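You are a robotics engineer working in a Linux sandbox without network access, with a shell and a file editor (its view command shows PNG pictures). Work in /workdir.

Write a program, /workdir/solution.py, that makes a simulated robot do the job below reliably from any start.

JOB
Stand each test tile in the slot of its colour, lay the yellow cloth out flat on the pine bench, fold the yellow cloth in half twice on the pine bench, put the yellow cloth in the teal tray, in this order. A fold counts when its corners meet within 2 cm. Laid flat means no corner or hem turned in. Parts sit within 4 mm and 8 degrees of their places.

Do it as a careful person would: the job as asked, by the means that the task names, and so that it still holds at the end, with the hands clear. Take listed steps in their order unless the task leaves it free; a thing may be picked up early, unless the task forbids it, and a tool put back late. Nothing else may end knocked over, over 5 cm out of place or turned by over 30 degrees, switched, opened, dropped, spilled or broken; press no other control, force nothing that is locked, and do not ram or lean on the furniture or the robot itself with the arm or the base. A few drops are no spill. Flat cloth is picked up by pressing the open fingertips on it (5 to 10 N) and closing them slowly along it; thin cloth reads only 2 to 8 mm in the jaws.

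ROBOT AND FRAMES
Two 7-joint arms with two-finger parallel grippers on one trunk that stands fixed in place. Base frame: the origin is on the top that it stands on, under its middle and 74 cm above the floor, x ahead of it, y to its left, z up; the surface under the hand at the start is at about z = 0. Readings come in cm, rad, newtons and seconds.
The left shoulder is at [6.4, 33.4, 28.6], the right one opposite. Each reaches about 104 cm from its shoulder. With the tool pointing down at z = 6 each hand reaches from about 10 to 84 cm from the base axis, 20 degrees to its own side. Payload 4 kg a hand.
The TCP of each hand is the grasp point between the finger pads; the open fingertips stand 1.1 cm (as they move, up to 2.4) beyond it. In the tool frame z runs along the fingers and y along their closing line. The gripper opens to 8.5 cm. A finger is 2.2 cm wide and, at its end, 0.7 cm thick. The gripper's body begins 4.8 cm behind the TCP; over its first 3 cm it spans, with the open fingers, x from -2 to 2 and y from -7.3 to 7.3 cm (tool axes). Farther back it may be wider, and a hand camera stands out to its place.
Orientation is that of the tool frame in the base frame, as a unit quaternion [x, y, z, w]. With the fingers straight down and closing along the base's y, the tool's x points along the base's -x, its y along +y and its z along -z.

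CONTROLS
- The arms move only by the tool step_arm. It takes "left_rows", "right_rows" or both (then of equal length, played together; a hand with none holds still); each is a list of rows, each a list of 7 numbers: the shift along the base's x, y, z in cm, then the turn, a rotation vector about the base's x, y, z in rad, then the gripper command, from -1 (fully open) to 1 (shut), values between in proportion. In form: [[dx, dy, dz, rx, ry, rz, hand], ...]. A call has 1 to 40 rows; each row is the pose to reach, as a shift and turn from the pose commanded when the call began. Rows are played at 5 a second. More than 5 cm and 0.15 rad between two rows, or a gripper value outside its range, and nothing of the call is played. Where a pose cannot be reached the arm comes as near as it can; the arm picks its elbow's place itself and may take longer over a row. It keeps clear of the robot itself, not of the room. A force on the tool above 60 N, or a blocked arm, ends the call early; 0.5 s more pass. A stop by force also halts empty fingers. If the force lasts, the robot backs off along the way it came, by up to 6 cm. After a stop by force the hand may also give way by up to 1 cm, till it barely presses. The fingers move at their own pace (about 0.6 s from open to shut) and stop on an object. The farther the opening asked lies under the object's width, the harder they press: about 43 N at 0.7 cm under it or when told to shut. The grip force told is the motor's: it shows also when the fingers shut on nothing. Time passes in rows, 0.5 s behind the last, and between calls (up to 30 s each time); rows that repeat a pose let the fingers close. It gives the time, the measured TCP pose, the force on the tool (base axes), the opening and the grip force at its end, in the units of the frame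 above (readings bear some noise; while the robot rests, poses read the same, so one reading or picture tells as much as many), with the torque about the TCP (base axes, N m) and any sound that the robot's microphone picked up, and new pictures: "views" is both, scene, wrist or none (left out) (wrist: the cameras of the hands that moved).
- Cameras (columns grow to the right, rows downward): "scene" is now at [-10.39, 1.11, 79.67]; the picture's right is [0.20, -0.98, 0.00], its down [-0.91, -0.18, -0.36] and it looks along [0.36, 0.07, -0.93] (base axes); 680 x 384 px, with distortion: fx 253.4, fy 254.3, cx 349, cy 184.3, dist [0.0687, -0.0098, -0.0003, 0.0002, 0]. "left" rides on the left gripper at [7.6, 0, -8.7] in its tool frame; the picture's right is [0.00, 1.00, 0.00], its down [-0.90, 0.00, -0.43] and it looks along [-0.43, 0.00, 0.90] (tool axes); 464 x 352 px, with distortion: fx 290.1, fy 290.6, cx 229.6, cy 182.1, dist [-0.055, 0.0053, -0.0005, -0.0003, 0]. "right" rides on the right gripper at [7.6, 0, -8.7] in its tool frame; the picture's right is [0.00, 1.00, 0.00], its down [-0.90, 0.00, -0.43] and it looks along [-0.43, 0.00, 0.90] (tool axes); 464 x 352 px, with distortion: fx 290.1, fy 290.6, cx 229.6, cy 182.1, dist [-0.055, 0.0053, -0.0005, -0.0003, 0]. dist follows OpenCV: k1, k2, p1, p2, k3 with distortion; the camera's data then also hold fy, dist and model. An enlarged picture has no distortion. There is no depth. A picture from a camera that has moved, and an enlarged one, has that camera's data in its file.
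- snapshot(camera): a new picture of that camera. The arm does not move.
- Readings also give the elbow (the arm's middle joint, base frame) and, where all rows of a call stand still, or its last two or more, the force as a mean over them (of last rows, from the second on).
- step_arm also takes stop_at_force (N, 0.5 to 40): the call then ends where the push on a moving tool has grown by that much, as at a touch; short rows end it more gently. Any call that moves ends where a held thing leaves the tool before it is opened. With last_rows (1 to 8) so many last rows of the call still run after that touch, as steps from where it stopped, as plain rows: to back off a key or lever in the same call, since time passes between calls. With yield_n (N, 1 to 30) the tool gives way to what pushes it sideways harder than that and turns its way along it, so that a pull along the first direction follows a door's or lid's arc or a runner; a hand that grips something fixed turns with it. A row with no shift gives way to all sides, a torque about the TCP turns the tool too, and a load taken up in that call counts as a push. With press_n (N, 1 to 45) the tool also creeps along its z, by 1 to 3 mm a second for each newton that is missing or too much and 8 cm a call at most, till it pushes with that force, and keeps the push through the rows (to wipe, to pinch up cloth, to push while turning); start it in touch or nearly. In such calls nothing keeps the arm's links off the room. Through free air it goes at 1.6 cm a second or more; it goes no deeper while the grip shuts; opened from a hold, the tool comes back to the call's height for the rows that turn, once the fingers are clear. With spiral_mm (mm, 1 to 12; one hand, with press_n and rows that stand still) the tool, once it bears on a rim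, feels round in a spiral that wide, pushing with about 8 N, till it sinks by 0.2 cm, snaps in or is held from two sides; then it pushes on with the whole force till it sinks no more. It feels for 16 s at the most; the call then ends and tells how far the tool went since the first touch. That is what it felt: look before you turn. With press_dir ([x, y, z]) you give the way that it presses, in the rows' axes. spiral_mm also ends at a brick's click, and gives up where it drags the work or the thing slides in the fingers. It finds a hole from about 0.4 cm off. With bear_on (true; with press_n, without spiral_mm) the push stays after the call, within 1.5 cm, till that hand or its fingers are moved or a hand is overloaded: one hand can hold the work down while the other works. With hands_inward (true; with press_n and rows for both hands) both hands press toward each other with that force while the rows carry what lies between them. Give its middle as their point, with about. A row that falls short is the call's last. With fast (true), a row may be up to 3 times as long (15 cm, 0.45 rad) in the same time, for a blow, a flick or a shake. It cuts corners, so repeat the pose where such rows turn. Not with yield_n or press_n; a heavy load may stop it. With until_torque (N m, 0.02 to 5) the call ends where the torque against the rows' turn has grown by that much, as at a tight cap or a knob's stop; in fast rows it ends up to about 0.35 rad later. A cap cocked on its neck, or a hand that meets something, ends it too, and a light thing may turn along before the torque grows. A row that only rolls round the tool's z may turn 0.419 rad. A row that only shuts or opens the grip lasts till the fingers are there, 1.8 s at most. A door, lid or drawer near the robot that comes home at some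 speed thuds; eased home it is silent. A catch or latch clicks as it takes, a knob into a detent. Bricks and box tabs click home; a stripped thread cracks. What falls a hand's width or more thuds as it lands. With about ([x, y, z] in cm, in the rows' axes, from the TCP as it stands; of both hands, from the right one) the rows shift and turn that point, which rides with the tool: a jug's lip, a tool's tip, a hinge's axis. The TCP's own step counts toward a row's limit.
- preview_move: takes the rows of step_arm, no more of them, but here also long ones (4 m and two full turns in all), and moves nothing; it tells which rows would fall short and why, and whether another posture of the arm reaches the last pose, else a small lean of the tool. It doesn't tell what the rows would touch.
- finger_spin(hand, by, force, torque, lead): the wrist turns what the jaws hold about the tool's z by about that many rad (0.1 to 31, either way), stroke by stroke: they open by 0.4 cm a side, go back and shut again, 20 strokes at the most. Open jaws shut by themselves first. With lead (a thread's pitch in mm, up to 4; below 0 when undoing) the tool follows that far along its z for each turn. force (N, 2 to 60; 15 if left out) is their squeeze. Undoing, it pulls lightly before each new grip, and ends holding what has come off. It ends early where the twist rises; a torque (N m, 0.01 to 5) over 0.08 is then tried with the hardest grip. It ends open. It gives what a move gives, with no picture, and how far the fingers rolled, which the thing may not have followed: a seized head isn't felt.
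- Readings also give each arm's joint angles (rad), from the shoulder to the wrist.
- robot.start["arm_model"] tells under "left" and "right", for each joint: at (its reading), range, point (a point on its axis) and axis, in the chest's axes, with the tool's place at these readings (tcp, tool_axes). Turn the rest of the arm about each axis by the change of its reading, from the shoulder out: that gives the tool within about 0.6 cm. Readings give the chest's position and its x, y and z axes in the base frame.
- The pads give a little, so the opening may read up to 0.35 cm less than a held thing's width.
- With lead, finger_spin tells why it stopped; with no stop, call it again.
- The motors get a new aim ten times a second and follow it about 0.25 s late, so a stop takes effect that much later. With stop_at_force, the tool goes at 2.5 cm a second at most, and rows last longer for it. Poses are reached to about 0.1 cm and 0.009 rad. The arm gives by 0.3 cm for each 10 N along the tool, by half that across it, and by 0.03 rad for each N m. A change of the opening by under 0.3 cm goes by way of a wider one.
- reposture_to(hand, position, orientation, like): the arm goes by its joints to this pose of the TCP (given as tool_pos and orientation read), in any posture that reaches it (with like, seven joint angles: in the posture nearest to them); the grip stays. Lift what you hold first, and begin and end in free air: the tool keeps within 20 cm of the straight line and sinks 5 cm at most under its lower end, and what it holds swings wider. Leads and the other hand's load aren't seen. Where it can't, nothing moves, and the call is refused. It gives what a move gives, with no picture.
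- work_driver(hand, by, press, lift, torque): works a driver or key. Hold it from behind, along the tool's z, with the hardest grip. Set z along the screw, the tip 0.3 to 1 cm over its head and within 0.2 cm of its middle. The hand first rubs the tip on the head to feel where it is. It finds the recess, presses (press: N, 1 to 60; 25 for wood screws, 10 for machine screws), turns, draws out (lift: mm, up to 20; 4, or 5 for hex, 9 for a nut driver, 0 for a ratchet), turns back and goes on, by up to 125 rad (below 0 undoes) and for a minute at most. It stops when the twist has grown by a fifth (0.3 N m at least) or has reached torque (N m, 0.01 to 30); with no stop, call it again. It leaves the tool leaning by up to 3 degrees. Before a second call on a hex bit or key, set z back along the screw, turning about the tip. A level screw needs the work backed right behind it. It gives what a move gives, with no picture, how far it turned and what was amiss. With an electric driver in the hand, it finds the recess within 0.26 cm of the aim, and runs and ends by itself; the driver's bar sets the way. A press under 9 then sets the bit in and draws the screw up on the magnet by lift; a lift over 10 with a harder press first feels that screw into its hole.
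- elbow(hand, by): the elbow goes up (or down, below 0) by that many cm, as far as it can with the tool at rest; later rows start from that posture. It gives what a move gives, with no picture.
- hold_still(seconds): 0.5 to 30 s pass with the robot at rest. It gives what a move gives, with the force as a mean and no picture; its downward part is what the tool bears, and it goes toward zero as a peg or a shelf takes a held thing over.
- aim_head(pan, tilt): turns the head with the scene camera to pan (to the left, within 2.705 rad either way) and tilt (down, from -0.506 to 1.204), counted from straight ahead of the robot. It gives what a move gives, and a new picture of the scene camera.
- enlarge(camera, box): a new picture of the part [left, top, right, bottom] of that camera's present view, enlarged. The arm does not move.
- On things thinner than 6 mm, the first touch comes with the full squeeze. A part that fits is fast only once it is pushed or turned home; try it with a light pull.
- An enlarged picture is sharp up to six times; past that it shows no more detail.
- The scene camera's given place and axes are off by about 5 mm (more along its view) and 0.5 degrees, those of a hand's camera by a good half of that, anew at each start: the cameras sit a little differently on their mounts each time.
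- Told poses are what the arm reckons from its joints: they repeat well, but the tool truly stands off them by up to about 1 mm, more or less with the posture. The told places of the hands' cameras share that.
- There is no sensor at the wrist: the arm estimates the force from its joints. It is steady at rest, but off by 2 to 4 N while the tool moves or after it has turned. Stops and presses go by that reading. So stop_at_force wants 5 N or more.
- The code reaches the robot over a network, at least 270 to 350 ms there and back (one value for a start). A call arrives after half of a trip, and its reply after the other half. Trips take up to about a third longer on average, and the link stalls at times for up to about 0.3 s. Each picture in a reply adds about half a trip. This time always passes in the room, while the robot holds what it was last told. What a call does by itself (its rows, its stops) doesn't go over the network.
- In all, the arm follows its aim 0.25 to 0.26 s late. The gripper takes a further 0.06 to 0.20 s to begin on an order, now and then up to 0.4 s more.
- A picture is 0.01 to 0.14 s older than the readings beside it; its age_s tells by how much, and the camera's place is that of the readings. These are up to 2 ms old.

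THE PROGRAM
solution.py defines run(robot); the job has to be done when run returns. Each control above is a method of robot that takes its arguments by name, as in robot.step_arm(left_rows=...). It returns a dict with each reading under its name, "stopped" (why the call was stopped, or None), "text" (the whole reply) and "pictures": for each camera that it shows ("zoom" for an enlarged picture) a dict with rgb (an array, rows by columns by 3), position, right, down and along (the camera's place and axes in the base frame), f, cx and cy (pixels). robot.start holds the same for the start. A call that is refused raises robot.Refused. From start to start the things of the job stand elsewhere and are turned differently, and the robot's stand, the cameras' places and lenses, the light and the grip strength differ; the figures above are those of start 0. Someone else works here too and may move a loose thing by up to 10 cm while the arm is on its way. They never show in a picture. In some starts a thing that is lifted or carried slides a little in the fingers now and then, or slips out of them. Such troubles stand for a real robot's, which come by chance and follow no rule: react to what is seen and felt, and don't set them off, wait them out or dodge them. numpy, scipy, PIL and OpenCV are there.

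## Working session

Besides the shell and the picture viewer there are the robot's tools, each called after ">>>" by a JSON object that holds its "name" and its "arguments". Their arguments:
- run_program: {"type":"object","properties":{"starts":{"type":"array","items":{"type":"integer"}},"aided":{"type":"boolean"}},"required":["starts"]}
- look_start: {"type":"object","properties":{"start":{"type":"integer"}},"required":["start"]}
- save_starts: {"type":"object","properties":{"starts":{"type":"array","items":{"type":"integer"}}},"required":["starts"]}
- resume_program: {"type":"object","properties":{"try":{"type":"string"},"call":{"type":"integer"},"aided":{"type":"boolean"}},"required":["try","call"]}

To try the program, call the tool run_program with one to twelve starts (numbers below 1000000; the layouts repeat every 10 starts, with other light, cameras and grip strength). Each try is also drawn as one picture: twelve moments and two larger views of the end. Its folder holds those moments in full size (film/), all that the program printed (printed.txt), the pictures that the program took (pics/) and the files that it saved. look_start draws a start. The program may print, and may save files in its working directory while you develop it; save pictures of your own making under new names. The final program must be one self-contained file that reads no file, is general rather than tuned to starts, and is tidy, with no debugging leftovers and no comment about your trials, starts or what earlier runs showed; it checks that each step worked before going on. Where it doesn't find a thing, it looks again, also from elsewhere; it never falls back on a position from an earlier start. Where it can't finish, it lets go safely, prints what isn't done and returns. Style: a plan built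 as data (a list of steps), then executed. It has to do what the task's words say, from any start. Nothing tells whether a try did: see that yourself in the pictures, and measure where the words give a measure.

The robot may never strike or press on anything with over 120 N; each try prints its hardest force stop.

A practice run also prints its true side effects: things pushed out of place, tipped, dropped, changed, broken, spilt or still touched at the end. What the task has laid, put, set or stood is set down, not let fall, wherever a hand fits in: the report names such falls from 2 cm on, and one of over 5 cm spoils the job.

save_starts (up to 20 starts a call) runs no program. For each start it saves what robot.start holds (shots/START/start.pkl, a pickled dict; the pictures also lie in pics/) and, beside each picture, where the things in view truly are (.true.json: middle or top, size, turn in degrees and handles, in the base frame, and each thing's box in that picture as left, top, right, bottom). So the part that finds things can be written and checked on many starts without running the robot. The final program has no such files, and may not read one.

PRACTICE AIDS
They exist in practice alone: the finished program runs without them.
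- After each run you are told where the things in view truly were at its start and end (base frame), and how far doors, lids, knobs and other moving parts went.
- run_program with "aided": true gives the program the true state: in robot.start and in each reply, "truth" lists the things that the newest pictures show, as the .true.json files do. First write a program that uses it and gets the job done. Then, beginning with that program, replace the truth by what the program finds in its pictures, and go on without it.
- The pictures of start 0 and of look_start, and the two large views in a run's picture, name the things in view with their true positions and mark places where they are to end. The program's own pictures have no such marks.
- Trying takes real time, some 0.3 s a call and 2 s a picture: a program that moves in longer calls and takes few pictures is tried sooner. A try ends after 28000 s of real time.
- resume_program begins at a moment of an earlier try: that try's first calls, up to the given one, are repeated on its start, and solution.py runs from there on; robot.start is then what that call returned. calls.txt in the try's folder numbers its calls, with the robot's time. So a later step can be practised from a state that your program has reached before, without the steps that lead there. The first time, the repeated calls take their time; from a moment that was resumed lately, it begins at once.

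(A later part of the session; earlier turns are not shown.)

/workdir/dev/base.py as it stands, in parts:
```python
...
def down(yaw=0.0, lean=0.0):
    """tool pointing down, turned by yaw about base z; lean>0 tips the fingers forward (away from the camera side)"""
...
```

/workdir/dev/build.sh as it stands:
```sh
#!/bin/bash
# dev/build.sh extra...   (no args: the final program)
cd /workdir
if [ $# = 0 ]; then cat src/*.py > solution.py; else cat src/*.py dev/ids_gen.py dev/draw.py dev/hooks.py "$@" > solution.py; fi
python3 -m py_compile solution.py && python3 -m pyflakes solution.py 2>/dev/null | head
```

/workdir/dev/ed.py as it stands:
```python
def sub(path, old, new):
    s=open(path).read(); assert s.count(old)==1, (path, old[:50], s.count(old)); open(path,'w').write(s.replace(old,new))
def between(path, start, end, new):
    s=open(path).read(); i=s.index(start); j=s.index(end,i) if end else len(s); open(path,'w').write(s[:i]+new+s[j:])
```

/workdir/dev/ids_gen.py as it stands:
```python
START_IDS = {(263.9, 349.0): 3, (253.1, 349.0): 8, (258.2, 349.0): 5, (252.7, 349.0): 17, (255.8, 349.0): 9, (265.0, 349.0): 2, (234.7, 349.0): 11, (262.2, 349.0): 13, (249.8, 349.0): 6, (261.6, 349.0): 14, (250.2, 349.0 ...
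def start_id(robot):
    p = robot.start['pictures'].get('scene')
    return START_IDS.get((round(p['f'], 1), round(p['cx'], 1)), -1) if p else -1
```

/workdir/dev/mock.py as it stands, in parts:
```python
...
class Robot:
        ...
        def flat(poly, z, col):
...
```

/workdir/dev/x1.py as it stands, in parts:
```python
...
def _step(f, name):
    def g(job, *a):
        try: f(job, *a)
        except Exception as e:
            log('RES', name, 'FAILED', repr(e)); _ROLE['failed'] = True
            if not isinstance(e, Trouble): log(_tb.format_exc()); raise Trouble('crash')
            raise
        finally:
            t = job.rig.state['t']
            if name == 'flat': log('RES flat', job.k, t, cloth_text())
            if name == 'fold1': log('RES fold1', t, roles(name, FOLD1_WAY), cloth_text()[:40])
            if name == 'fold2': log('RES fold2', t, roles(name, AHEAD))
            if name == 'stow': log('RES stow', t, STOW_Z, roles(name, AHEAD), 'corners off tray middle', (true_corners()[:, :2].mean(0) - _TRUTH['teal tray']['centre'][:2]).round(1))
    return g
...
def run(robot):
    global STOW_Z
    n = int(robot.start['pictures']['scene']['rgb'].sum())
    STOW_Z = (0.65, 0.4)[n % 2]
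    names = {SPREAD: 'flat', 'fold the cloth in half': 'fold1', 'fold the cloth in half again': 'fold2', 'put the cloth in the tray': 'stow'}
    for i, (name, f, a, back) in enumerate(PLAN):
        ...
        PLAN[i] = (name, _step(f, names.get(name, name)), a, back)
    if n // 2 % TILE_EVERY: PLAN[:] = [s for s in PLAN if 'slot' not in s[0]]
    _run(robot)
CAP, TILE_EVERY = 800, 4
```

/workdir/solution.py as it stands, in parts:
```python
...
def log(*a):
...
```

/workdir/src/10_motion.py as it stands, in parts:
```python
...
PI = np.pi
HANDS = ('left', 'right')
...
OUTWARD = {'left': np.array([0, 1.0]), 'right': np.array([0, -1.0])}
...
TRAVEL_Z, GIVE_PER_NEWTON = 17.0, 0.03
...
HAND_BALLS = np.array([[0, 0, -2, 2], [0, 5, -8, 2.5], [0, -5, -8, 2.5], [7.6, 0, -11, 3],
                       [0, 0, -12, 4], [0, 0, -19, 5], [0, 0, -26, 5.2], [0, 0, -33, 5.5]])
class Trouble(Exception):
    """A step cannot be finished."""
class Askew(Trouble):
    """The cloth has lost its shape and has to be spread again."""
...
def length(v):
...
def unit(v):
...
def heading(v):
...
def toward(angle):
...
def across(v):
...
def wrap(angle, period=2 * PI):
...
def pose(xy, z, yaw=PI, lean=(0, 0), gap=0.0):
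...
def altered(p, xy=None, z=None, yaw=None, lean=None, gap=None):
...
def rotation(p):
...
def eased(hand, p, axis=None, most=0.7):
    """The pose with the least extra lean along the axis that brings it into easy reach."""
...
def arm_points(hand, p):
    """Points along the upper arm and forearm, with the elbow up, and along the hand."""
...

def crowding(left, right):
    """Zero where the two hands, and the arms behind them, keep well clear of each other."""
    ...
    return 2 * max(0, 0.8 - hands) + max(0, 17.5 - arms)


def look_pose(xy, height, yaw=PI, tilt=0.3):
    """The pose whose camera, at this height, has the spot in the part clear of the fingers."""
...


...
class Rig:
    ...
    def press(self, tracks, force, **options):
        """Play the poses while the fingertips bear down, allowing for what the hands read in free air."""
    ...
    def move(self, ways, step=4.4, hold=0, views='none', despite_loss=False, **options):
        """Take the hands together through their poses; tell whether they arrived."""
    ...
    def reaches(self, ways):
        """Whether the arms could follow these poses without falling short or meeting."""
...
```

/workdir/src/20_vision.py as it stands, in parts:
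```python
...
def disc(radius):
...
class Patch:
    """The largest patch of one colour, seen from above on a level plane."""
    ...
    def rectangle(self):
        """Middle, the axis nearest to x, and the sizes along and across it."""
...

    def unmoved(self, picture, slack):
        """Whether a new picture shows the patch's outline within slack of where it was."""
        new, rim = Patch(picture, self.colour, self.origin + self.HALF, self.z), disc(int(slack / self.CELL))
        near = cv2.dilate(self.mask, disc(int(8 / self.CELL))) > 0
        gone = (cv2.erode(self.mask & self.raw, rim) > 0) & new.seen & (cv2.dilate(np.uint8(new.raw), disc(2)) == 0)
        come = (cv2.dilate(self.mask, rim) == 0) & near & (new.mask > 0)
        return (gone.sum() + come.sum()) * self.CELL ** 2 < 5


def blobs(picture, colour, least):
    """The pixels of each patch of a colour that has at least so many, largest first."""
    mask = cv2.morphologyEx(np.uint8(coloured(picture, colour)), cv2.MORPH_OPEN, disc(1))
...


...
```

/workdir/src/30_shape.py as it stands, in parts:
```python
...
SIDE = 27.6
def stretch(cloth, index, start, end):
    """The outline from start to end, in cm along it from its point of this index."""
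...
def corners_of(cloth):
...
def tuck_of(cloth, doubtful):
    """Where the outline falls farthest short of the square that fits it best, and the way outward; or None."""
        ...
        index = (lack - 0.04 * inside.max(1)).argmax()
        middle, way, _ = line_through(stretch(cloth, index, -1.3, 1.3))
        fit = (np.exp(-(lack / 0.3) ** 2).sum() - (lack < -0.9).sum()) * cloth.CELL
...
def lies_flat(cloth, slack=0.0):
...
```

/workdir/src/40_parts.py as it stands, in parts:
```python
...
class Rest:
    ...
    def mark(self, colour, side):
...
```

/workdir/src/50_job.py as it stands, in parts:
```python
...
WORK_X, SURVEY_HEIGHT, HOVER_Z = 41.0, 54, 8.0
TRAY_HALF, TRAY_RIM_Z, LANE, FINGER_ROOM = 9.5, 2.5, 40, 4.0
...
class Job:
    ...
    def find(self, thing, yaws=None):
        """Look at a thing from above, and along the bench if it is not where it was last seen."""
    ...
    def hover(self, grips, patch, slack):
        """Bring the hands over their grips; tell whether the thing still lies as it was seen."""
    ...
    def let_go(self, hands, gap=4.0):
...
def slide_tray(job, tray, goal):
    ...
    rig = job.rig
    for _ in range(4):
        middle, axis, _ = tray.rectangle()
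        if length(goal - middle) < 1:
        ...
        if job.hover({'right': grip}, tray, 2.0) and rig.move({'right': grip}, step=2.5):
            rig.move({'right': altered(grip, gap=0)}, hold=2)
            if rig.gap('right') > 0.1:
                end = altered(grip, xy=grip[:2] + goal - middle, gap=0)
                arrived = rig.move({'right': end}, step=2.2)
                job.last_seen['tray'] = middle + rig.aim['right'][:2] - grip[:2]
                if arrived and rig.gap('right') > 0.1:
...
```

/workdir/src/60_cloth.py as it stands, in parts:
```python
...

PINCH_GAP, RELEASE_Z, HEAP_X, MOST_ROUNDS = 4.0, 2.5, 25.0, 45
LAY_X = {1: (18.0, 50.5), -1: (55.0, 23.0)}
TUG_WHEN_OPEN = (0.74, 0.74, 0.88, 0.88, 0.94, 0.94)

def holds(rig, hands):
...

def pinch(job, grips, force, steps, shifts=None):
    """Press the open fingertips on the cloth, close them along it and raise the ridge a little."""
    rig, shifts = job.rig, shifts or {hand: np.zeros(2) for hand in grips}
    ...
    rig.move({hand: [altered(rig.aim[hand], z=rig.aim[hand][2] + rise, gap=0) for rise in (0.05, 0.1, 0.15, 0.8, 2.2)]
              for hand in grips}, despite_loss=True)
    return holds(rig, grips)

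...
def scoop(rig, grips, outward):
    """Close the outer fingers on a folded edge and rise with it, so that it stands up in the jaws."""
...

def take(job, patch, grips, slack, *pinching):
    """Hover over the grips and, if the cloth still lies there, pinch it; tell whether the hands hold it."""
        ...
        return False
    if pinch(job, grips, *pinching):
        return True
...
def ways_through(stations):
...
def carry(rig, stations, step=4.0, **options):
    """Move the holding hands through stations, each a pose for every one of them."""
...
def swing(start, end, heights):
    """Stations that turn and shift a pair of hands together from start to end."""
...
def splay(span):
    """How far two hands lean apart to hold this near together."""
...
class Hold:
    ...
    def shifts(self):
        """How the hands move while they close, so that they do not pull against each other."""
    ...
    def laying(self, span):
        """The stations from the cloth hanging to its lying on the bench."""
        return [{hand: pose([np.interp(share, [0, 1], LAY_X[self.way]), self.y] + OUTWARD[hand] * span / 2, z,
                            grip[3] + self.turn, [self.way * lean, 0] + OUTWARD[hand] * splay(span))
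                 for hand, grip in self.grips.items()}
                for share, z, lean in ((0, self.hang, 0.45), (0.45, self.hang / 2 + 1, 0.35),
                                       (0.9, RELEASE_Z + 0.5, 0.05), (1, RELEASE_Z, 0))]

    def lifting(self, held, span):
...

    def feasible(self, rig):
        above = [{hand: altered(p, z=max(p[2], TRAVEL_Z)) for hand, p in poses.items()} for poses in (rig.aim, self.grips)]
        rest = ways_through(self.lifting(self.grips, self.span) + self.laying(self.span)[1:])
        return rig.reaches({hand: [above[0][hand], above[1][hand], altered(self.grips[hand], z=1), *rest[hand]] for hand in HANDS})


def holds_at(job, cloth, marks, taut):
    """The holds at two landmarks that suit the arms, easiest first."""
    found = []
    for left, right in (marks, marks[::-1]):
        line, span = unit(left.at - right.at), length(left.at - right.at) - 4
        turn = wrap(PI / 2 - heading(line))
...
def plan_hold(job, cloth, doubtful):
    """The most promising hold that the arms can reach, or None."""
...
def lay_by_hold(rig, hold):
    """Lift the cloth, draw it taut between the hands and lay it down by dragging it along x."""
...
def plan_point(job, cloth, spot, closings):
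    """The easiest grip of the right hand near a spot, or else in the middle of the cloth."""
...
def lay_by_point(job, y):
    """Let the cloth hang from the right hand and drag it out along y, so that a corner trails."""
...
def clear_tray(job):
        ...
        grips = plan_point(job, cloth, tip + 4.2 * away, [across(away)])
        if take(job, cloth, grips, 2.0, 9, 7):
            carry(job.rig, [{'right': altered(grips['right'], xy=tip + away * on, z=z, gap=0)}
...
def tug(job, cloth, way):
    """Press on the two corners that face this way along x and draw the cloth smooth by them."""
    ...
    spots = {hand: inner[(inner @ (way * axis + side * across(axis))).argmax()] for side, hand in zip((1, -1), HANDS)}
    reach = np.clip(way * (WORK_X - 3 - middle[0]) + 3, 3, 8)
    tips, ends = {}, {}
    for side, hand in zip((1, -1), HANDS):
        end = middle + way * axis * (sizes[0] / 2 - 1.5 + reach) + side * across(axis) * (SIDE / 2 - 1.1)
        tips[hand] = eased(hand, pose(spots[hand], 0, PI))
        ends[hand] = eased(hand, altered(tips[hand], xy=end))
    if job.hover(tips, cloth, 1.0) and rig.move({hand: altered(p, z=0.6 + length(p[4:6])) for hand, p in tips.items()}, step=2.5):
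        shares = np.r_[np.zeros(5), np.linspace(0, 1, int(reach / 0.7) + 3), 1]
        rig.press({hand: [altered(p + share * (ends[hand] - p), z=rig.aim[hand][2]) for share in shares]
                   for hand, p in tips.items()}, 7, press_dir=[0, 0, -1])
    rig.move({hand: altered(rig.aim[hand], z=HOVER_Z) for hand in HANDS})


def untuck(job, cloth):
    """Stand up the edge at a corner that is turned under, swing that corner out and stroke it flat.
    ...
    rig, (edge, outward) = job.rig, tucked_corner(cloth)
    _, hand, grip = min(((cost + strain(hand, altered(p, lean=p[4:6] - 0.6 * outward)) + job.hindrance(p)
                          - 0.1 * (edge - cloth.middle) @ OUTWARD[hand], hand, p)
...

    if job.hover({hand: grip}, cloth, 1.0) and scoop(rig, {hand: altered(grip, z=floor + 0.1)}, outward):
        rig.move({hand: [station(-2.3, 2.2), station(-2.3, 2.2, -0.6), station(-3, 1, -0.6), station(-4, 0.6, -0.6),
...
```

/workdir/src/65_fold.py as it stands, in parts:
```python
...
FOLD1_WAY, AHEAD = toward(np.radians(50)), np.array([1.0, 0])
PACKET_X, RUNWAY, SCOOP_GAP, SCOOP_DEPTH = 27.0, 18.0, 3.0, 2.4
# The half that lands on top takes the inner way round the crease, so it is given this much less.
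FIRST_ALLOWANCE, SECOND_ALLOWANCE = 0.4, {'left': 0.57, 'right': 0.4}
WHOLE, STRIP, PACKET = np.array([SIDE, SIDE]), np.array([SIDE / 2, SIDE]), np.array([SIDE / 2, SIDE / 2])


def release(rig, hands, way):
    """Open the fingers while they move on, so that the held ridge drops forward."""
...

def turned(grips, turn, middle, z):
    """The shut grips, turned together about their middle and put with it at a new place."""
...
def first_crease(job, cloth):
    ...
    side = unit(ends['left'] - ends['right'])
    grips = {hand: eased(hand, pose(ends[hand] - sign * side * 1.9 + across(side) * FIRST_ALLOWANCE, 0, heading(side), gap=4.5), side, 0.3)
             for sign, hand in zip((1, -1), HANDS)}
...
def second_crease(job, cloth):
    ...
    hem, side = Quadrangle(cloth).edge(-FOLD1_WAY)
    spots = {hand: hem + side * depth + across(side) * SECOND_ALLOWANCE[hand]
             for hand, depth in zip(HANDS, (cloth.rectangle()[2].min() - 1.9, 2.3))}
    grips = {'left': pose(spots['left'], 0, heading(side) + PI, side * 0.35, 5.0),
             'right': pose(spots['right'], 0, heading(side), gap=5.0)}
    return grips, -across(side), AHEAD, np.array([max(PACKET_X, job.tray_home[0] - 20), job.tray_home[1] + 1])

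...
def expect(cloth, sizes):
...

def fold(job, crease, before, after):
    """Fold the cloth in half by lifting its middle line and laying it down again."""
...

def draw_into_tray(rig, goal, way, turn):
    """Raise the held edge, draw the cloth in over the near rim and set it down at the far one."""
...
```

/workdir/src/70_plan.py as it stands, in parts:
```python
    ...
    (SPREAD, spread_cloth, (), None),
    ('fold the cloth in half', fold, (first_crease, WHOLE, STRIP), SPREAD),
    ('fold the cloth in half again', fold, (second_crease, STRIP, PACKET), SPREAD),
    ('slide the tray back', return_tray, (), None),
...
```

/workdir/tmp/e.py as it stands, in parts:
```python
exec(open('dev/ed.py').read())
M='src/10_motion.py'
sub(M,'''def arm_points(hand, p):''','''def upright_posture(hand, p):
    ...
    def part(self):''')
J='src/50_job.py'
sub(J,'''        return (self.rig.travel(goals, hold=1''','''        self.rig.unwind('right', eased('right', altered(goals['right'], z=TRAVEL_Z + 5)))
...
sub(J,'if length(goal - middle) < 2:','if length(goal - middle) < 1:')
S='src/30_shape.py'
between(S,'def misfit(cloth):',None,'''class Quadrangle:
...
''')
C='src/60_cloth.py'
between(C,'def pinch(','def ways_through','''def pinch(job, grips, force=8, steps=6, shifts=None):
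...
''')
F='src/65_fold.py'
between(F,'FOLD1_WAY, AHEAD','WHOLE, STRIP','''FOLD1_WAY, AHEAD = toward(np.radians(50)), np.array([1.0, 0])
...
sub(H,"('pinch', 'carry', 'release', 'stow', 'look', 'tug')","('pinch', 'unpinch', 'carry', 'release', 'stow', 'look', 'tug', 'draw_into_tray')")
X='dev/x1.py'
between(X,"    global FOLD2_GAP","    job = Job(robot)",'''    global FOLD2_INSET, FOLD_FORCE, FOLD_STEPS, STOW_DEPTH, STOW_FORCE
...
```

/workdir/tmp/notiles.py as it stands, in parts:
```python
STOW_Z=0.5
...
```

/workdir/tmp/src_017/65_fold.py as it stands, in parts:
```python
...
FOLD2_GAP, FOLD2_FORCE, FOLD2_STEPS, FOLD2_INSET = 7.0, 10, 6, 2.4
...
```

View /workdir/tmp/m.png

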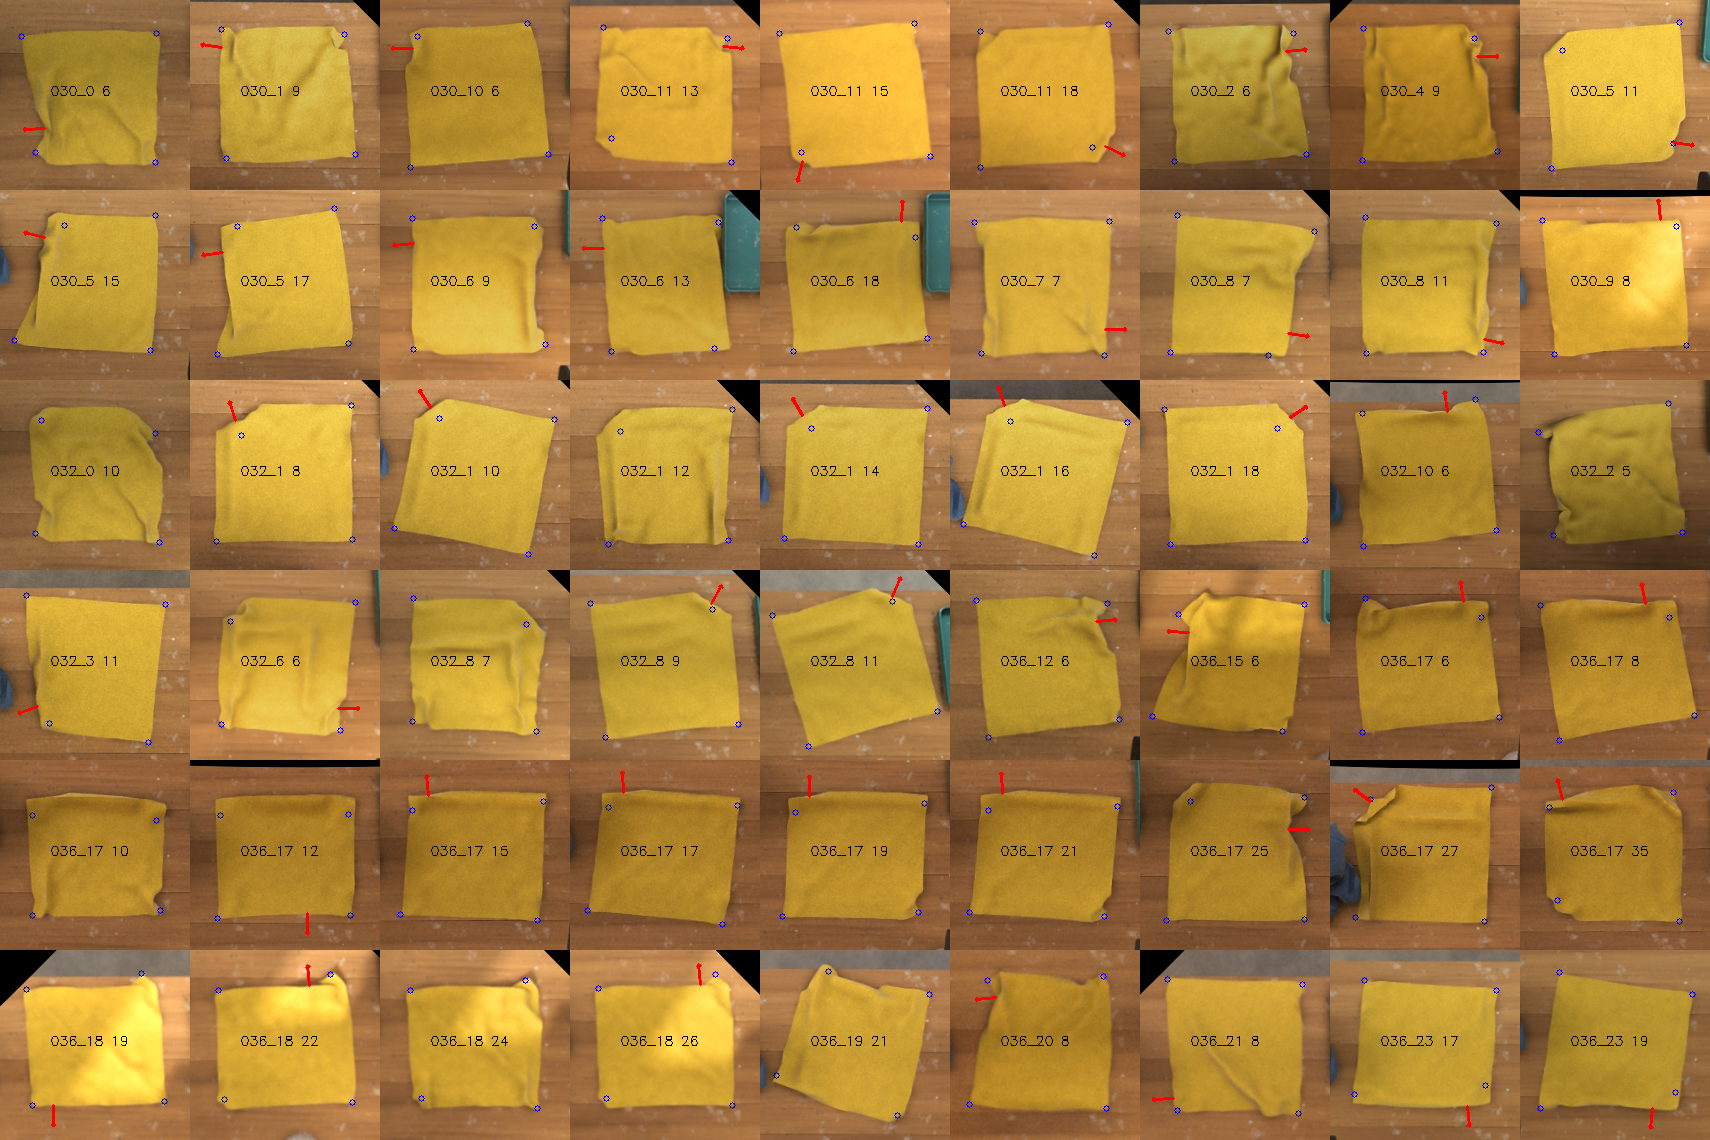

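```bash
cd /workdir; cat > tmp/ed1.py <<'E'
exec(open('dev/ed.py').read())
M,V,S,J,C,F='src/10_motion.py','src/20_vision.py','src/30_shape.py','src/50_job.py','src/60_cloth.py','src/65_fold.py'
sub(S,"stretch(cloth, index, -1.3, 1.3)","stretch(cloth, index, -1.8, 1.8)")
between(M,"def crowding","def look_pose",'''def clearance(left, right):
    """The room between the two hands."""
    balls = [p[:3] + rotation(p).apply(HAND_BALLS[:, :3]) for p in (left, right)]
    return (cdist(*balls) - HAND_BALLS[:, 3, None] - HAND_BALLS[None, :, 3]).min()


def crowding(left, right):
    """Zero where the two hands, and the arms behind them, keep well clear of each other."""
    (arm, hand), (other_arm, other_hand) = arm_points('left', left), arm_points('right', right)
    arms = min(cdist(arm, np.vstack([other_arm, other_hand])).min(), cdist(hand, other_arm).min())
    return 2 * max(0, 0.8 - clearance(left, right)) + max(0, 17.5 - arms)


''')
between(V,"    def unmoved","def blobs",'''    def unmoved(self, picture, slack):
        """Whether a new picture shows the outline within slack of where it was, allowing for raised edges."""
        low, high = (Patch(picture, self.colour, self.origin + self.HALF, self.z + rise) for rise in (0, 1.2))
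        rim, near = disc(int(slack / self.CELL)), cv2.dilate(self.mask, disc(int(8 / self.CELL))) > 0
        shown = cv2.dilate(low.mask | high.mask | low.raw, disc(3)) > 0
        gone = (cv2.erode(self.mask & self.raw, rim) > 0) & low.seen & high.seen & ~shown
        come = (cv2.dilate(self.mask, rim) == 0) & near & (low.mask & high.mask > 0)
        return (gone.sum() + come.sum()) * self.CELL ** 2 < 5


''')
between(J,"    for _ in range(4):\n        middle, axis, _ = tray","            rig.move({'right': altered(grip, gap=0)}",'''    for side in (1, 1, -1, -1):
        middle, axis, _ = tray.rectangle()
        if length(goal - middle) < 1:
            return
        grip = pose(middle + side * across(axis) * (TRAY_HALF - 0.2), 1.0, heading(axis) + PI, gap=3.4)
        if job.hover({'right': grip}, tray, 2.0) and rig.move({'right': grip}, step=2.5):
''')
sub(J,"end = altered(grip, xy=grip[:2] + goal - middle, gap=0)","end = pose(goal + [0, side * (TRAY_HALF - 0.2)], grip[2])")
sub(J,"middle + rig.aim['right'][:2] - grip[:2]","goal + rig.aim['right'][:2] - end[:2]")
# holds
sub(C,"TUG_WHEN_OPEN = (0.74, 0.74, 0.88, 0.88, 0.94, 0.94)","# After a lay, the share of the cloth that has to lie open for each further tug or untucking.\nTOUCH_WHEN_OPEN = (0.74, 0.74, 0.83, 0.83, 0.84, 0.86, 0.86, 0.88, 0.92, 0.92, 0.94)")
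sub(C,'''def pinch(job, grips, force, steps, shifts=None):
    """Press the open fingertips on the cloth, close them along it and raise the ridge a little."""''','''def pinch(job, grips, force, steps, shifts=None, least=0):
    """Press the open fingertips on the cloth, close them along it and raise the ridge a little.

    Tells whether the hands hold cloth, and the right one at least so much."""''')
sub(C,"""              for hand in grips}, despite_loss=True)
    return holds(rig, grips)""","""              for hand in grips}, despite_loss=True)
    return holds(rig, grips) and rig.gap('right') > least""")
sub(C,"""def take(job, patch, grips, slack, *pinching):""","""def take(job, patch, grips, slack, **pinching):""")
sub(C,"pinch(job, grips, *pinching)","pinch(job, grips, **pinching)")
sub(C,"take(job, cloth, grips, 2.0, 9, 7)","take(job, cloth, grips, 2.0, force=9, steps=7)")
sub(C,"""        return [{hand: pose([np.interp(share, [0, 1], LAY_X[self.way]), self.y] + OUTWARD[hand] * span / 2, z,
                            grip[3] + self.turn, [self.way * lean, 0] + OUTWARD[hand] * splay(span))
                 for hand, grip in self.grips.items()}
                for share, z, lean in ((0, self.hang, 0.45), (0.45, self.hang / 2 + 1, 0.35),
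                                       (0.9, RELEASE_Z + 0.5, 0.05), (1, RELEASE_Z, 0))]
""","""        return [{hand: pose([np.interp(share, [0, 1], LAY_X[self.way]), self.y] + OUTWARD[hand] * min(span, widest) / 2,
                            z, grip[3] + self.turn, [self.way * lean, 0] + OUTWARD[hand] * splay(span))
                 for hand, grip in self.grips.items()}
                for share, z, lean, widest in ((0, self.hang, 0.45, LANE), (0.45, self.hang / 2 + 1, 0.35, LANE),
                                               (0.9, RELEASE_Z + 0.5, 0.05, LANE - 12), (1, RELEASE_Z, 0, LANE - 14))]
""")
between(C,"    def feasible","def holds_at",'''    def feasible(self, rig):
        held = {hand: altered(self.grips[hand], xy=self.grips[hand][:2] + shift) for hand, shift in self.shifts().items()}
        span = length(held['left'][:2] - held['right'][:2])
        ways = ways_through([held, *self.lifting(held, span), *self.laying(span)[1:]])
        if min(map(clearance, ways['left'], ways['right'])) < 0.6:
            return False
        return rig.reaches({hand: [altered(rig.aim[hand], z=max(rig.aim[hand][2], TRAVEL_Z)), altered(way[0], z=TRAVEL_Z),
                                   altered(way[0], z=1), *way[1:]] for hand, way in ways.items()})


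''')
between(C,"    reach = np.clip(way","    if job.hover(tips",'''    reach = np.clip(way * (WORK_X - 3 - middle[0]) + 3, 3, 8)
    front = middle + way * axis * (sizes[0] / 2 - 1.5 + reach)
    front[1] += np.clip(job.place[1] - front[1], -0.4 * reach, 0.4 * reach)
    line = across(toward(heading(axis) - np.clip(heading(axis), -0.02 * reach, 0.02 * reach)))
    tips, ends = {}, {}
    for side, hand in zip((1, -1), HANDS):
        end = front + side * line * (SIDE / 2 - 1.1)
        end[1] = np.clip(end[1], job.place[1] - LANE / 2 + 3, job.place[1] + LANE / 2 - 3)
        tips[hand] = eased(hand, pose(spots[hand], 0, PI))
        ends[hand] = eased(hand, altered(tips[hand], xy=end))
''')
between(C,"def untuck","    _, hand, grip = min",'''def untuck(job, cloth, edge, outward):
    """Stand up an edge that is turned under, swing its flap out and stroke it flat; tell whether there was one."""
    rig = job.rig
''')
between(C,"    if job.hover({hand: grip}, cloth, 1.0) and scoop",None,'''    caught = job.hover({hand: grip}, cloth, 1.0) and scoop(rig, {hand: altered(grip, z=floor + 0.1)}, outward)
    if caught:
        rig.move({hand: [station(-2.3, 2.2), station(-2.3, 2.2, -0.6), station(-3, 1, -0.6), station(-4, 0.6, -0.6),
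                         station(-4.3, 0.4)]}, step=0.9, despite_loss=True)
        rig.press({hand: [station(gap / 2 - 4.3, 0.4, gap=gap) for gap in np.r_[np.zeros(4), np.linspace(0, 5.5, 8), 5.5]]}, 8)
    job.let_go([hand])
    return caught


def smooth(job, cloth, way, slack):
    """Tug and untuck a cloth that lies nearly open; give it as it then lies."""
    bare = []
    for turn, least in enumerate(TOUCH_WHEN_OPEN):
        if lies_flat(cloth, slack) or cloth.area < least * SIDE ** 2:
            break
        tuck = tuck_of(cloth, bare) if turn > 1 and turn % 3 != 1 and len(bare) < 2 else None
        if tuck is None:
            tug(job, cloth, way)
            way = -way
        elif untuck(job, cloth, *tuck):
            way = 1 if tuck[0][0] > cloth.middle[0] else -1
        else:
            bare.append(tuck[0])
        cloth = job.find('cloth')
    return cloth


def spread_cloth(job):
    """Lay the cloth out by the best hold that shows and smooth it, until it lies flat."""
    doubtful, areas, way = [], [], 1
    for attempt in range(MOST_LAYS):
        cloth = job.find('cloth')
        if way:
            cloth, way = smooth(job, cloth, way, 0.03 * attempt), 0
        if lies_flat(cloth, 0.03 * attempt):
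            return
        areas.append(cloth.area / SIDE ** 2)
        stuck = len(areas) > 4 and max(areas[-4:]) < min(0.6, areas[-5] + 0.03)
        hold = None if stuck else plan_hold(job, cloth, doubtful)
        slack = 1.5 if areas[-1] > 0.6 else 3.0
        if hold:
            grips = hold.grips
        else:
            corner = max(corners_of(cloth), key=lambda mark: mark.trueness - sum(length(mark.at - spot) < 6 for spot in doubtful))
            grips, areas = plan_point(job, cloth, corner.at, [corner.forward, corner.backward]), []
        if not take(job, cloth, grips, slack, force=8, steps=6, shifts=hold and hold.shifts()):
            doubtful += [grip[:2] for grip in grips.values()]
            continue
        if hold:
            lay_by_hold(job.rig, hold)
            job.last_seen['cloth'], way = job.place + [4 * hold.way - 3, 0], hold.way
        else:
            lay_by_point(job, job.place[1])
        doubtful = [job.rig.aim[hand][:2] for hand in grips]
    raise Trouble('the cloth does not come to lie flat')

''')
sub(C,"HEAP_X, MOST_ROUNDS = 4.0, 2.5, 25.0, 45","HEAP_X, MOST_LAYS = 4.0, 2.5, 25.0, 22")
# folds
between(F,"PACKET_X, RUNWAY","WHOLE, STRIP",'''PACKET_X, RUNWAY, LAY_LEAN = 27.0, 19.0, 0.6
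SCOOP_GAP, SCOOP_DEPTH, SCOOP_Z = 3.0, 2.4, 0.4
''')
between(F,"def release","def turned",'''def release(rig, way):
    """Open the fingers a little and move on, so that the upper one strokes the held ridge down."""
    path = ((0, 0.1, 0.6, 0), (0.1, 0.3, 1.6, 0), (0.2, 0.35, 1.6, 0), (0.5, 0.35, 1.6, 0), (1.3, 0.25, 1.6, 0.1),
            (2.2, 0.1, 1.6, 0.2), (3.2, 0.1, 1.6, 0.3), (4, 0.3, 1.6, 0.3), (4.5, 5, 1.6, 0.3))
    rig.move({hand: [altered(p, xy=p[:2] + way * on, z=p[2] + up, lean=p[4:6] - way * back, gap=gap)
                     for on, up, gap, back in path] for hand, p in rig.aim.items()}, despite_loss=True)


def lay_by_crease(rig, end, way, drop):
    """Lift a held crease until the cloth hangs by drop, then drag it down along way to the poses end.

    The hems meet the bench at a shallow slope, so that both of them trail. The wrists lean ahead,
    so that both halves leave the fingers straight and come out equally long."""
    def station(back, z):
        lean = LAY_LEAN * unit(way + AHEAD * np.interp(end['right'][0] - way[0] * back, [15, 33], [1, 0]))
        return {hand: altered(p, xy=p[:2] - way * back, z=z, lean=p[4:6] + lean) for hand, p in end.items()}

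    held = {hand: rig.aim[hand] for hand in HANDS}
    lifting = [{hand: altered(p, z=drop * 0.7) for hand, p in held.items()}, *swing(held, station(RUNWAY, 0), [drop + 3.5] * 4)]
    laying = [station(RUNWAY - on, z) for on, z in ((0, drop + 0.6), (2.5, drop - 0.2), (7.5, drop - 1.3), (10, drop - 3.5),
                                                    (RUNWAY - 1.5, end['right'][2] + 0.8), (RUNWAY, end['right'][2]))]
    arrived = carry(rig, lifting, step=2.5) and carry(rig, laying, step=1.3) and holds(rig, HANDS)
    release(rig, way)
    return arrived


''')
sub(F," + across(side) * FIRST_ALLOWANCE","")
sub(F,"""    spots = {hand: hem + side * depth + across(side) * SECOND_ALLOWANCE[hand]
             for hand, depth in zip(HANDS, (cloth.rectangle()[2].min() - 1.9, 2.3))}
    grips = {'left': pose(spots['left'], 0, heading(side) + PI, side * 0.35, 5.0),
             'right': pose(spots['right'], 0, heading(side), gap=5.0)}
""","""    grips = {'left': pose(hem + side * (cloth.rectangle()[2].min() - 1.9), 0, heading(side) + PI, side * 0.35, FOLD2_GAP),
             'right': pose(hem + side * FOLD2_INSET, 0, heading(side), gap=FOLD2_GAP)}
""")
between(F,"def fold(job","def draw_into_tray",'''def fold(job, crease, before, after, least):
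    """Fold the cloth in half by lifting its middle line and laying it down again.

    With all layers in its jaws, the right hand is open by more than least."""
    for attempt in range(6):
        cloth = expect(job.find('cloth'), before)
        grips, axis, way, place = crease(job, cloth)
        if take(job, cloth, grips, 1.0 + 0.2 * attempt, force=FOLD_FORCE, steps=10, least=least):
            ridge = grips['right'][6] / 2
            end = turned(grips, wrap(heading(way) - heading(axis)), place + way * (SIDE / 4 - ridge), 0.7 + least)
            job.last_seen['cloth'] = place
            if not lay_by_crease(job.rig, end, way, SIDE / 2 - ridge):
                raise Askew('the cloth slipped while it was folded')
            return expect(job.find('cloth'), after)
    raise Askew('the fingers do not get hold of the cloth')


''')
s=open(F).read().replace('STOW_Z','SCOOP_Z').replace("WHOLE, STRIP, PACKET =","FOLD2_GAP, FOLD2_INSET, FOLD_FORCE = 5.0, 2.3, 9\nWHOLE, STRIP, PACKET ="); open(F,'w').write(s)
P='src/70_plan.py'
sub(P,"(first_crease, WHOLE, STRIP)","(first_crease, WHOLE, STRIP, 0.1)")
sub(P,"(second_crease, STRIP, PACKET)","(second_crease, STRIP, PACKET, 0.255)")
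E
python3 tmp/ed1.py; sed -n '/^def untuck/,/^def smooth/p' src/60_cloth.py; cat dev/mock.py | head -40; grep -n "fold2\|pinch\|scoop\|draw_into" runs/036_start20/log.txt | tail -22 | cut -c1-250
```

```text
def untuck(job, cloth, edge, outward):
    """Stand up an edge that is turned under, swing its flap out and stroke it flat; tell whether there was one."""
    rig = job.rig
    _, hand, grip = min(((cost + strain(hand, altered(p, lean=p[4:6] - 0.6 * outward)) + job.hindrance(p)
                          - 0.1 * (edge - cloth.middle) @ OUTWARD[hand], hand, p)
                         for hand in HANDS for cost, p in grip_options(hand, edge - 0.8 * outward, outward, 3.0)),
                        key=lambda option: option[0])
    floor = length(grip[4:6])

    def station(out, z, lean=0.0, gap=0.0):
        return altered(grip, edge + out * outward, floor + z, lean=grip[4:6] + lean * outward, gap=gap)

    caught = job.hover({hand: grip}, cloth, 1.0) and scoop(rig, {hand: altered(grip, z=floor + 0.1)}, outward)
    if caught:
        rig.move({hand: [station(-2.3, 2.2), station(-2.3, 2.2, -0.6), station(-3, 1, -0.6), station(-4, 0.6, -0.6),
                         station(-4.3, 0.4)]}, step=0.9, despite_loss=True)
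        rig.press({hand: [station(gap / 2 - 4.3, 0.4, gap=gap) for gap in np.r_[np.zeros(4), np.linspace(0, 5.5, 8), 5.5]]}, 8)
    job.let_go([hand])
    return caught


def smooth(job, cloth, way, slack):
"""crude kinematic stand-in for the robot: catches typos, row limits, reach"""
import sys, os, pickle, json, numpy as np, cv2, inspect
from scipy.spatial.transform import Rotation as R
os.makedirs('/workdir/tmp/mock', exist_ok=True); os.chdir('/workdir/tmp/mock')
S = {}; exec(compile(open('/workdir/solution.py').read(), 'solution.py', 'exec'), S)
class Robot:
    class Refused(Exception): pass
    def __init__(s, n):
        s.start = pickle.load(open(f'/workdir/shots/{n}/start.pkl', 'rb')); s.t = 0
        T = {}
        for c in ('scene', 'right'): T.update({t['name']: t for t in json.load(open(f'/workdir/shots/{n}/pics/000_{c}.true.json'))['things']})
        s.p = {h: np.array(s.start[h + '_tool_pos'], float) for h in S['HANDS']}; s.R = {h: R.from_quat(s.start[h + '_orientation']) for h in s.p}; s.g = {h: 8.5 for h in s.p}
        s.rest = S['Rest'](T['curing rest']['centre'][:2], np.radians(T['curing rest']['yaw'] - 90), ('blue', 'cream', 'red', 'green'))
        ax = S['toward'](s.rest.angle); s.tiles = {c: S['Tile'](s.rest.middle - 13.3 * S['across'](ax) + ax * 5.6 * (i - 1.5), s.rest.angle + np.pi / 2, 6.9) for i, c in enumerate(['cream', 'green', 'blue', 'red'])}
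        s.dy = T['yellow cloth']['centre'][1] + 14; s.tray = np.array([46.8, -17.4 + s.dy]); s.held = None
        s.cloth = np.array([[36, -14], [28, -8], [17, -6], [13, -9], [15, -17], [20, -20], [31, -19]]) + [0, s.dy]; s.stage = 0; s.worst = 0
    def pic(s, h):
        p = dict(s.start['pictures'][h]); 
        if h == 'scene': return p
        p['position'] = s.p[h] + s.R[h].apply([7.6, 0, -8.7]); p['right'], p['down'], p['along'] = s.R[h].apply([[0, 1, 0], [-0.9032, 0, -0.4292], [-0.4292, 0, 0.9032]])
        v, u = np.indices((352, 464)); xy = S['on_plane'](p, np.dstack([u, v]), 0.2); im = np.zeros((352, 464, 3), np.uint8); im[:] = (130, 90, 55)
        def flat(poly, z, col):
            xy = S['on_plane'](p, np.dstack([u, v]), z); m = np.zeros((2000, 2000), np.uint8); cv2.fillPoly(m, [np.int32((np.array(poly) + [20, 120]) * 10)], 1)
            i = np.clip(np.int32((xy + [20, 120]) * 10), 0, 1999); im[m[i[..., 1], i[..., 0]] > 0] = col
        sq = np.array([(1, 1), (1, -1), (-1, -1), (-1, 1)])
        flat(np.array([40, 19 + s.dy]) + sq * [10, 13], 1, (55, 65, 85)); flat(s.tray + sq * 9.5, 2.5, (70, 110, 105)); flat(s.cloth, 0.2, (170, 135, 45))
        C = dict(green=(70, 110, 55), red=(140, 50, 45), cream=(200, 180, 150), blue=(65, 100, 135)); ax = S['toward'](s.rest.angle)
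        for c in C:
            for side in (1, -1):
                q = s.rest.mark(c, side) + (sq * [1.15, 0.62]) @ np.array([ax, S['across'](ax)]); cv2.fillPoly(im, [np.int32(S['project'](p, np.c_[q, [3.7] * 4]) * 16)], C[c], shift=4)
        for c, t in s.tiles.items():
            if s.held != c: cv2.fillPoly(im, [np.int32(t.silhouette(p) * 16)], C[c], shift=4)
        p['rgb'] = im; return p
    def reply(s, cams):
        r = dict(t=round(s.t, 1), stopped=None, text='', pictures={c: s.pic(c) for c in cams})
        for h in s.p: r.update({h + '_tool_pos': s.p[h].tolist(), h + '_orientation': s.R[h].as_quat().tolist(), h + '_finger_gap': max(s.g[h], 1.55 if s.held in s.tiles and h == 'right' else 0.3), h + '_joint angles': [0, -.2, 0, 0, 0, 0, 0], h + '_wrist_force': [0, 0, 0], h + '_elbow': [0, 0, 0]})
        return r
    def preview_move(s, **k): assert len({len(v) for v in k.values()}) == 1; return dict(stopped=None, text='every row is in reach', pictures={})
    def reposture_to(s, hand, position, orientation, like): s.p[hand] = np.array(position); s.R[hand] = R.from_quat(orientation); return s.reply([])
    def snapshot(s, camera): return s.reply([camera])
269:#167 516.0 take/pinch l[22.01, -19.49, 0.15, 2.31, 0.01, 0.0] g0.20 F9 r[38.56, -26.77, 0.12, 4.38, -0.01, 0.0] g0.20 F9 [[20.3, -3.7, 0.2], [19.6, -19.2, 0.1], [38.0, -28.4, 0.0], [43.6, -4.3, 0.1]] 
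270:#168 517.9 take/pinch l[22.13, -19.35, 1.76, 2.31, 0.01, -0.01] g0.20 F0 r[38.36, -26.71, 2.03, 4.39, -0.0, 0.0] g0.20 F-1 [[20.3, -3.7, 0.2], [20.0, -18.8, 0.5], [37.8, -28.3, 1.9], [43.7, -4.5, 0.1]] 
297:#184 569.9 take/pinch l[25.81, -0.57, 0.35, 1.75, -0.0, 0.0] g4.49 F-2 r[29.77, -23.37, 0.55, 1.75, -0.03, 0.15] g4.52 F1 [[38.7, 4.3, 0.2], [12.5, -1.7, 0.5], [17.2, -27.9, 0.1], [43.9, -22.2, 0.1]] 
298:#185 585.6 take/pinch l[25.74, -0.75, 0.16, 1.75, -0.0, 0.0] g0.39 F9 r[29.87, -23.43, 0.25, 1.75, -0.03, 0.14] g0.20 F7 [[36.4, 4.3, 0.2], [14.5, -1.5, 0.6], [19.9, -28.0, 0.1], [42.0, -22.7, 0.1]] 
299:#186 588.0 take/pinch l[25.64, -0.56, 1.84, 1.75, -0.0, -0.0] g0.20 F-2 r[29.8, -23.57, 2.15, 1.75, -0.03, 0.15] g0.20 F0 [[36.3, 4.0, 0.2], [14.4, -2.3, 0.6], [20.8, -28.4, 0.1], [41.5, -22.8, 0.1]] 
312:#193 612.7 take/pinch l[43.81, -6.87, 0.63, 4.05, 0.22, 0.27] g5.03 F-2 r[38.21, -14.38, 0.24, 0.91, 0.0, 0.0] g4.99 F2 [[25.7, -7.4, 0.1], [26.9, -8.5, 0.6], [48.1, -24.8, 0.3], [47.0, -24.5, 0.2]] 
313:#194 621.8 take/pinch l[43.68, -7.44, 0.46, 4.05, 0.2, 0.28] g0.59 F12 r[38.24, -14.38, 0.2, 0.92, -0.0, -0.01] g0.27 F11 [[27.2, -9.3, 0.1], [28.7, -10.7, 0.6], [45.8, -23.9, 0.3], [45.1, -23.8, 0.2]] 
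314:#195 624.3 take/pinch l[43.56, -7.28, 1.82, 4.05, 0.21, 0.28] g0.23 F-5 r[38.21, -14.53, 2.07, 0.92, -0.0, -0.0] g0.27 F1 [[27.2, -9.8, 0.1], [28.8, -11.3, 0.7], [45.6, -23.8, 0.4], [45.1, -23.8, 0.2]] 
320:RES fold2 641.1 spread 2.9 BO BI TI TO [[0.3, 0.3, 0.1], [-0.8, 0.7, 0.1], [-1.1, -0.0, 0.1], [1.5, -0.9, 0.7]]
341:#212 680.9 stow/scoop l[32.83, -11.78, 0.9, 4.79, 0.18, 0.32] g3.00 F-1 r[33.74, -22.61, 0.66, 1.65, 0.21, -0.03] g2.96 F2 [[19.5, -24.4, 0.1], [22.1, -25.3, 0.7], [20.9, -24.1, 0.1], [19.8, -23.7, 0.1]] 
342:#213 684.4 stow/scoop l[31.38, -12.0, 1.21, 4.79, 0.18, 0.32] g0.20 F-1 r[32.14, -22.8, 0.87, 1.65, 0.2, -0.03] g0.00 F-1 [[18.8, -24.0, 0.1], [21.1, -24.9, 0.7], [20.3, -24.0, 0.1], [19.1, -23.5, 0.1]] 
349:#218 698.5 stow/scoop l[32.58, -12.16, 0.97, 4.75, 0.18, 0.31] g3.00 F-2 r[32.79, -22.92, 0.75, 1.6, 0.2, -0.04] g3.04 F1 [[18.9, -24.0, 0.1], [21.1, -24.9, 0.8], [20.2, -24.0, 0.1], [19.2, -23.5, 0.1]] 
350:#219 702.0 stow/scoop l[30.94, -12.18, 1.04, 4.74, 0.19, 0.3] g0.20 F-1 r[31.38, -22.83, 0.77, 1.6, 0.2, -0.04] g0.00 F1 [[18.8, -24.3, 0.1], [21.1, -25.1, 0.8], [20.2, -24.2, 0.1], [19.1, -23.7, 0.1]] 
377:#236 746.7 take/pinch l[22.48, -13.56, 0.38, 3.94, 0.0, -0.0] g4.02 F-3 r[32.12, -21.11, 0.39, 3.17, 0.01, -0.0] g4.02 F3 [[18.8, -24.3, 0.1], [21.1, -25.1, 0.8], [20.2, -24.2, 0.1], [19.1, -23.8, 0.1]] 
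378:#237 750.0 take/pinch l[23.92, -15.06, 0.24, 3.93, 0.0, 0.01] g0.23 F8 r[31.36, -20.38, 0.26, 3.17, -0.01, 0.01] g0.74 F13 [[21.1, -25.1, 0.6], [24.1, -24.9, 0.9], [20.9, -24.4, 0.1], [20.7, -24.3, 0.1]] 
379:#238 751.9 take/pinch l[24.07, -14.72, 1.6, 3.94, 0.0, 0.0] g0.23 F-3 r[31.07, -20.41, 2.13, 3.17, -0.0, 0.01] g0.16 F-1 [[20.0, -24.6, 0.9], [22.8, -24.8, 0.9], [20.4, -24.3, 0.1], [19.8, -24.0, 0.1]] 
391:#247 776.7 take/pinch l[37.93, -7.86, 0.42, 4.63, 0.0, 0.0] g4.02 F3 r[41.34, -20.8, 0.4, 3.45, -0.0, -0.01] g4.06 F1 [[41.2, -5.9, 1.2], [42.9, -14.8, 2.1], [40.9, -17.3, 0.1], [34.5, -5.9, 0.8]] 
392:#248 780.5 take/pinch l[38.06, -8.67, 0.15, 4.63, 0.0, 0.01] g0.31 F13 r[41.03, -19.15, 0.17, 3.45, -0.01, 0.01] g0.35 F11 [[40.7, -6.9, 0.1], [42.9, -14.5, 1.7], [41.1, -17.3, 0.1], [36.0, -7.3, 0.1]] 
393:#249 782.9 take/pinch l[38.04, -8.63, 1.73, 4.63, 0.0, 0.0] g0.20 F2 r[40.82, -18.95, 1.84, 3.45, 0.0, 0.0] g0.23 F-1 [[40.9, -6.4, 0.1], [42.7, -14.1, 1.7], [40.6, -17.3, 1.5], [36.5, -7.2, 0.7]] 
405:#258 809.2 take/pinch l[42.58, -4.42, 0.44, 3.37, 0.0, -0.0] g4.06 F2 r[43.05, -23.26, 0.38, 2.97, -0.0, -0.0] g4.06 F1 [[43.7, -1.2, 0.1], [44.1, -26.4, 0.1], [21.9, -17.6, 0.4], [18.5, -6.3, 0.1]] 
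406:#259 812.5 take/pinch l[42.71, -6.47, 0.14, 3.38, -0.01, 0.0] g0.23 F11 r[43.12, -21.53, 0.12, 2.98, 0.0, 0.01] g0.20 F9 [[44.4, -4.7, 0.0], [44.2, -23.3, 0.1], [22.2, -18.7, 1.5], [18.4, -6.2, 0.1]] 
407:#260 814.4 take/pinch l[42.53, -6.51, 1.77, 3.38, -0.0, -0.0] g0.23 F0 r[42.97, -21.47, 1.88, 2.98, 0.0, 0.0] g0.20 F-2 [[44.3, -5.5, 0.2], [44.2, -22.6, 0.3], [22.2, -18.7, 1.5], [18.4, -6.2, 0.1]] 
```

```bash
cd /workdir; python3 - <<'E'
exec(open('dev/ed.py').read())
X='dev/x1.py'
sub(X,"    global STOW_Z\n","    global FOLD2_GAP, LAY_LEAN\n")
sub(X,"    STOW_Z = (0.65, 0.4)[n % 2]\n","    FOLD2_GAP = (5.0, 4.4)[n % 2]; log('VARIANT', FOLD2_GAP)\n")
sub(X,"t, STOW_Z, roles","t, roles")
sub(X,"CAP, TILE_EVERY = 800, 4","CAP, TILE_EVERY = 560, 1000")
sub(X,"if n // 2 % TILE_EVERY:","if TILE_EVERY > 1:")
E
cat tmp/notiles.py; cat src/*.py tmp/notiles.py > solution.py; timeout 300 python3 dev/mock.py 0 2>&1 | tail; sed -n 40,71p dev/mock.py | cut -c1-220
```

```text
STOW_Z=0.5
PLAN[:] = [s for s in PLAN if 'slot' not in s[0]]
REACH right 25.2 [ 22. -24.   3.] ['play', 'move', 'set_down', 'lay_by_hold']
The job is done.
done 396.9000000000001 [ 47.39972067 -14.90000085]
    def snapshot(s, camera): return s.reply([camera])
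    def step_arm(s, left_rows=None, right_rows=None, views='none', **k):
        rows = {h: np.array(r) for h, r in (('left', left_rows), ('right', right_rows)) if r is not None}; json.dumps([left_rows, right_rows, k])
        assert len({len(r) for r in rows.values()}) == 1
        stack = [f.function for f in inspect.stack()]
        for h, r in rows.items():
            assert 1 <= len(r) <= 40
            z = np.vstack([np.zeros(7), r]); step = np.linalg.norm(np.diff(z[:, :3], axis=0), axis=1).max(); turn = (R.from_rotvec(z[1:, 3:6]) * R.from_rotvec(z[:-1, 3:6]).inv()).magnitude().max()
            assert step <= 5 and turn <= 0.15, (step, turn)
            for row in r:
                q = s.p[h] + row[:3]; w = q - (R.from_rotvec(row[3:6]) * s.R[h]).apply([0, 0, 31]) - S['SHOULDER'][h]; d = np.linalg.norm(w)
                if not 25.5 < d < 72: print('REACH', h, round(d, 1), q.round(0), stack[2:6]); break
            s.p[h] = s.p[h] + r[-1, :3]; s.R[h] = R.from_rotvec(r[-1, 3:6]) * s.R[h]; g = (1 - r[-1, 6]) * 4.25
            if h == 'right':
                tip = s.p[h] + s.R[h].apply([0, 0, 2.4])
                if g < 0.1 and s.held is None:
                    s.held = next((c for c, t in s.tiles.items() if np.linalg.norm(t.middle - tip[:2]) < 1), 'tray' if 'slide_tray' in stack else None); s.at = tip
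                elif g > 2 and s.held:
                    if s.held == 'tray':
                        if np.linalg.norm(s.cloth.mean(0) - s.tray) < 5: s.cloth = s.cloth + (tip - s.at)[:2]
                        s.tray = s.tray + (tip - s.at)[:2]
                    else: s.tiles[s.held].middle = tip[:2]; s.tiles[s.held].top = round(tip[2] + 2.8, 1)
                    s.held = None
            s.g[h] = g
        if ('set_down' in stack or 'draw_into_tray' in stack) and s.g['right'] > 2: stack.append('release')
        if 'clear_tray' in stack and 'release' in stack: s.cloth = np.array([[30, -14], [28, -8], [17, -6], [13, -9], [15, -17], [20, -20], [29, -19]]) + [0, s.dy]
        elif 'release' in stack:
            c = np.array([40.5, -13 + s.dy]); sq = np.array([(1, 1), (1, -1), (-1, -1), (-1, 1)]); s.stage += 1
            s.cloth = {1: c + np.array([[-15, 0], [-5, 8], [8, 11], [14, -9], [-3, -7]]), 2: c + np.array([[-13.8, 13.8], [-13.8, -13.8], [13, -13.8], [13, 5], [5, 13]]), 3: c + sq * 13.8, 4: c + (sq * [6.9, 13.8]) @ np.
        s.t += 0.2 * len(r) + 0.9
        return s.reply([c for c in rows] if views != 'none' else [])
r = Robot(int(sys.argv[1])); S['run'](r); print('done', r.t, r.tray)
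```

```bash
cd /workdir; dev/build.sh dev/x1.py
```

```text
(no output)
```

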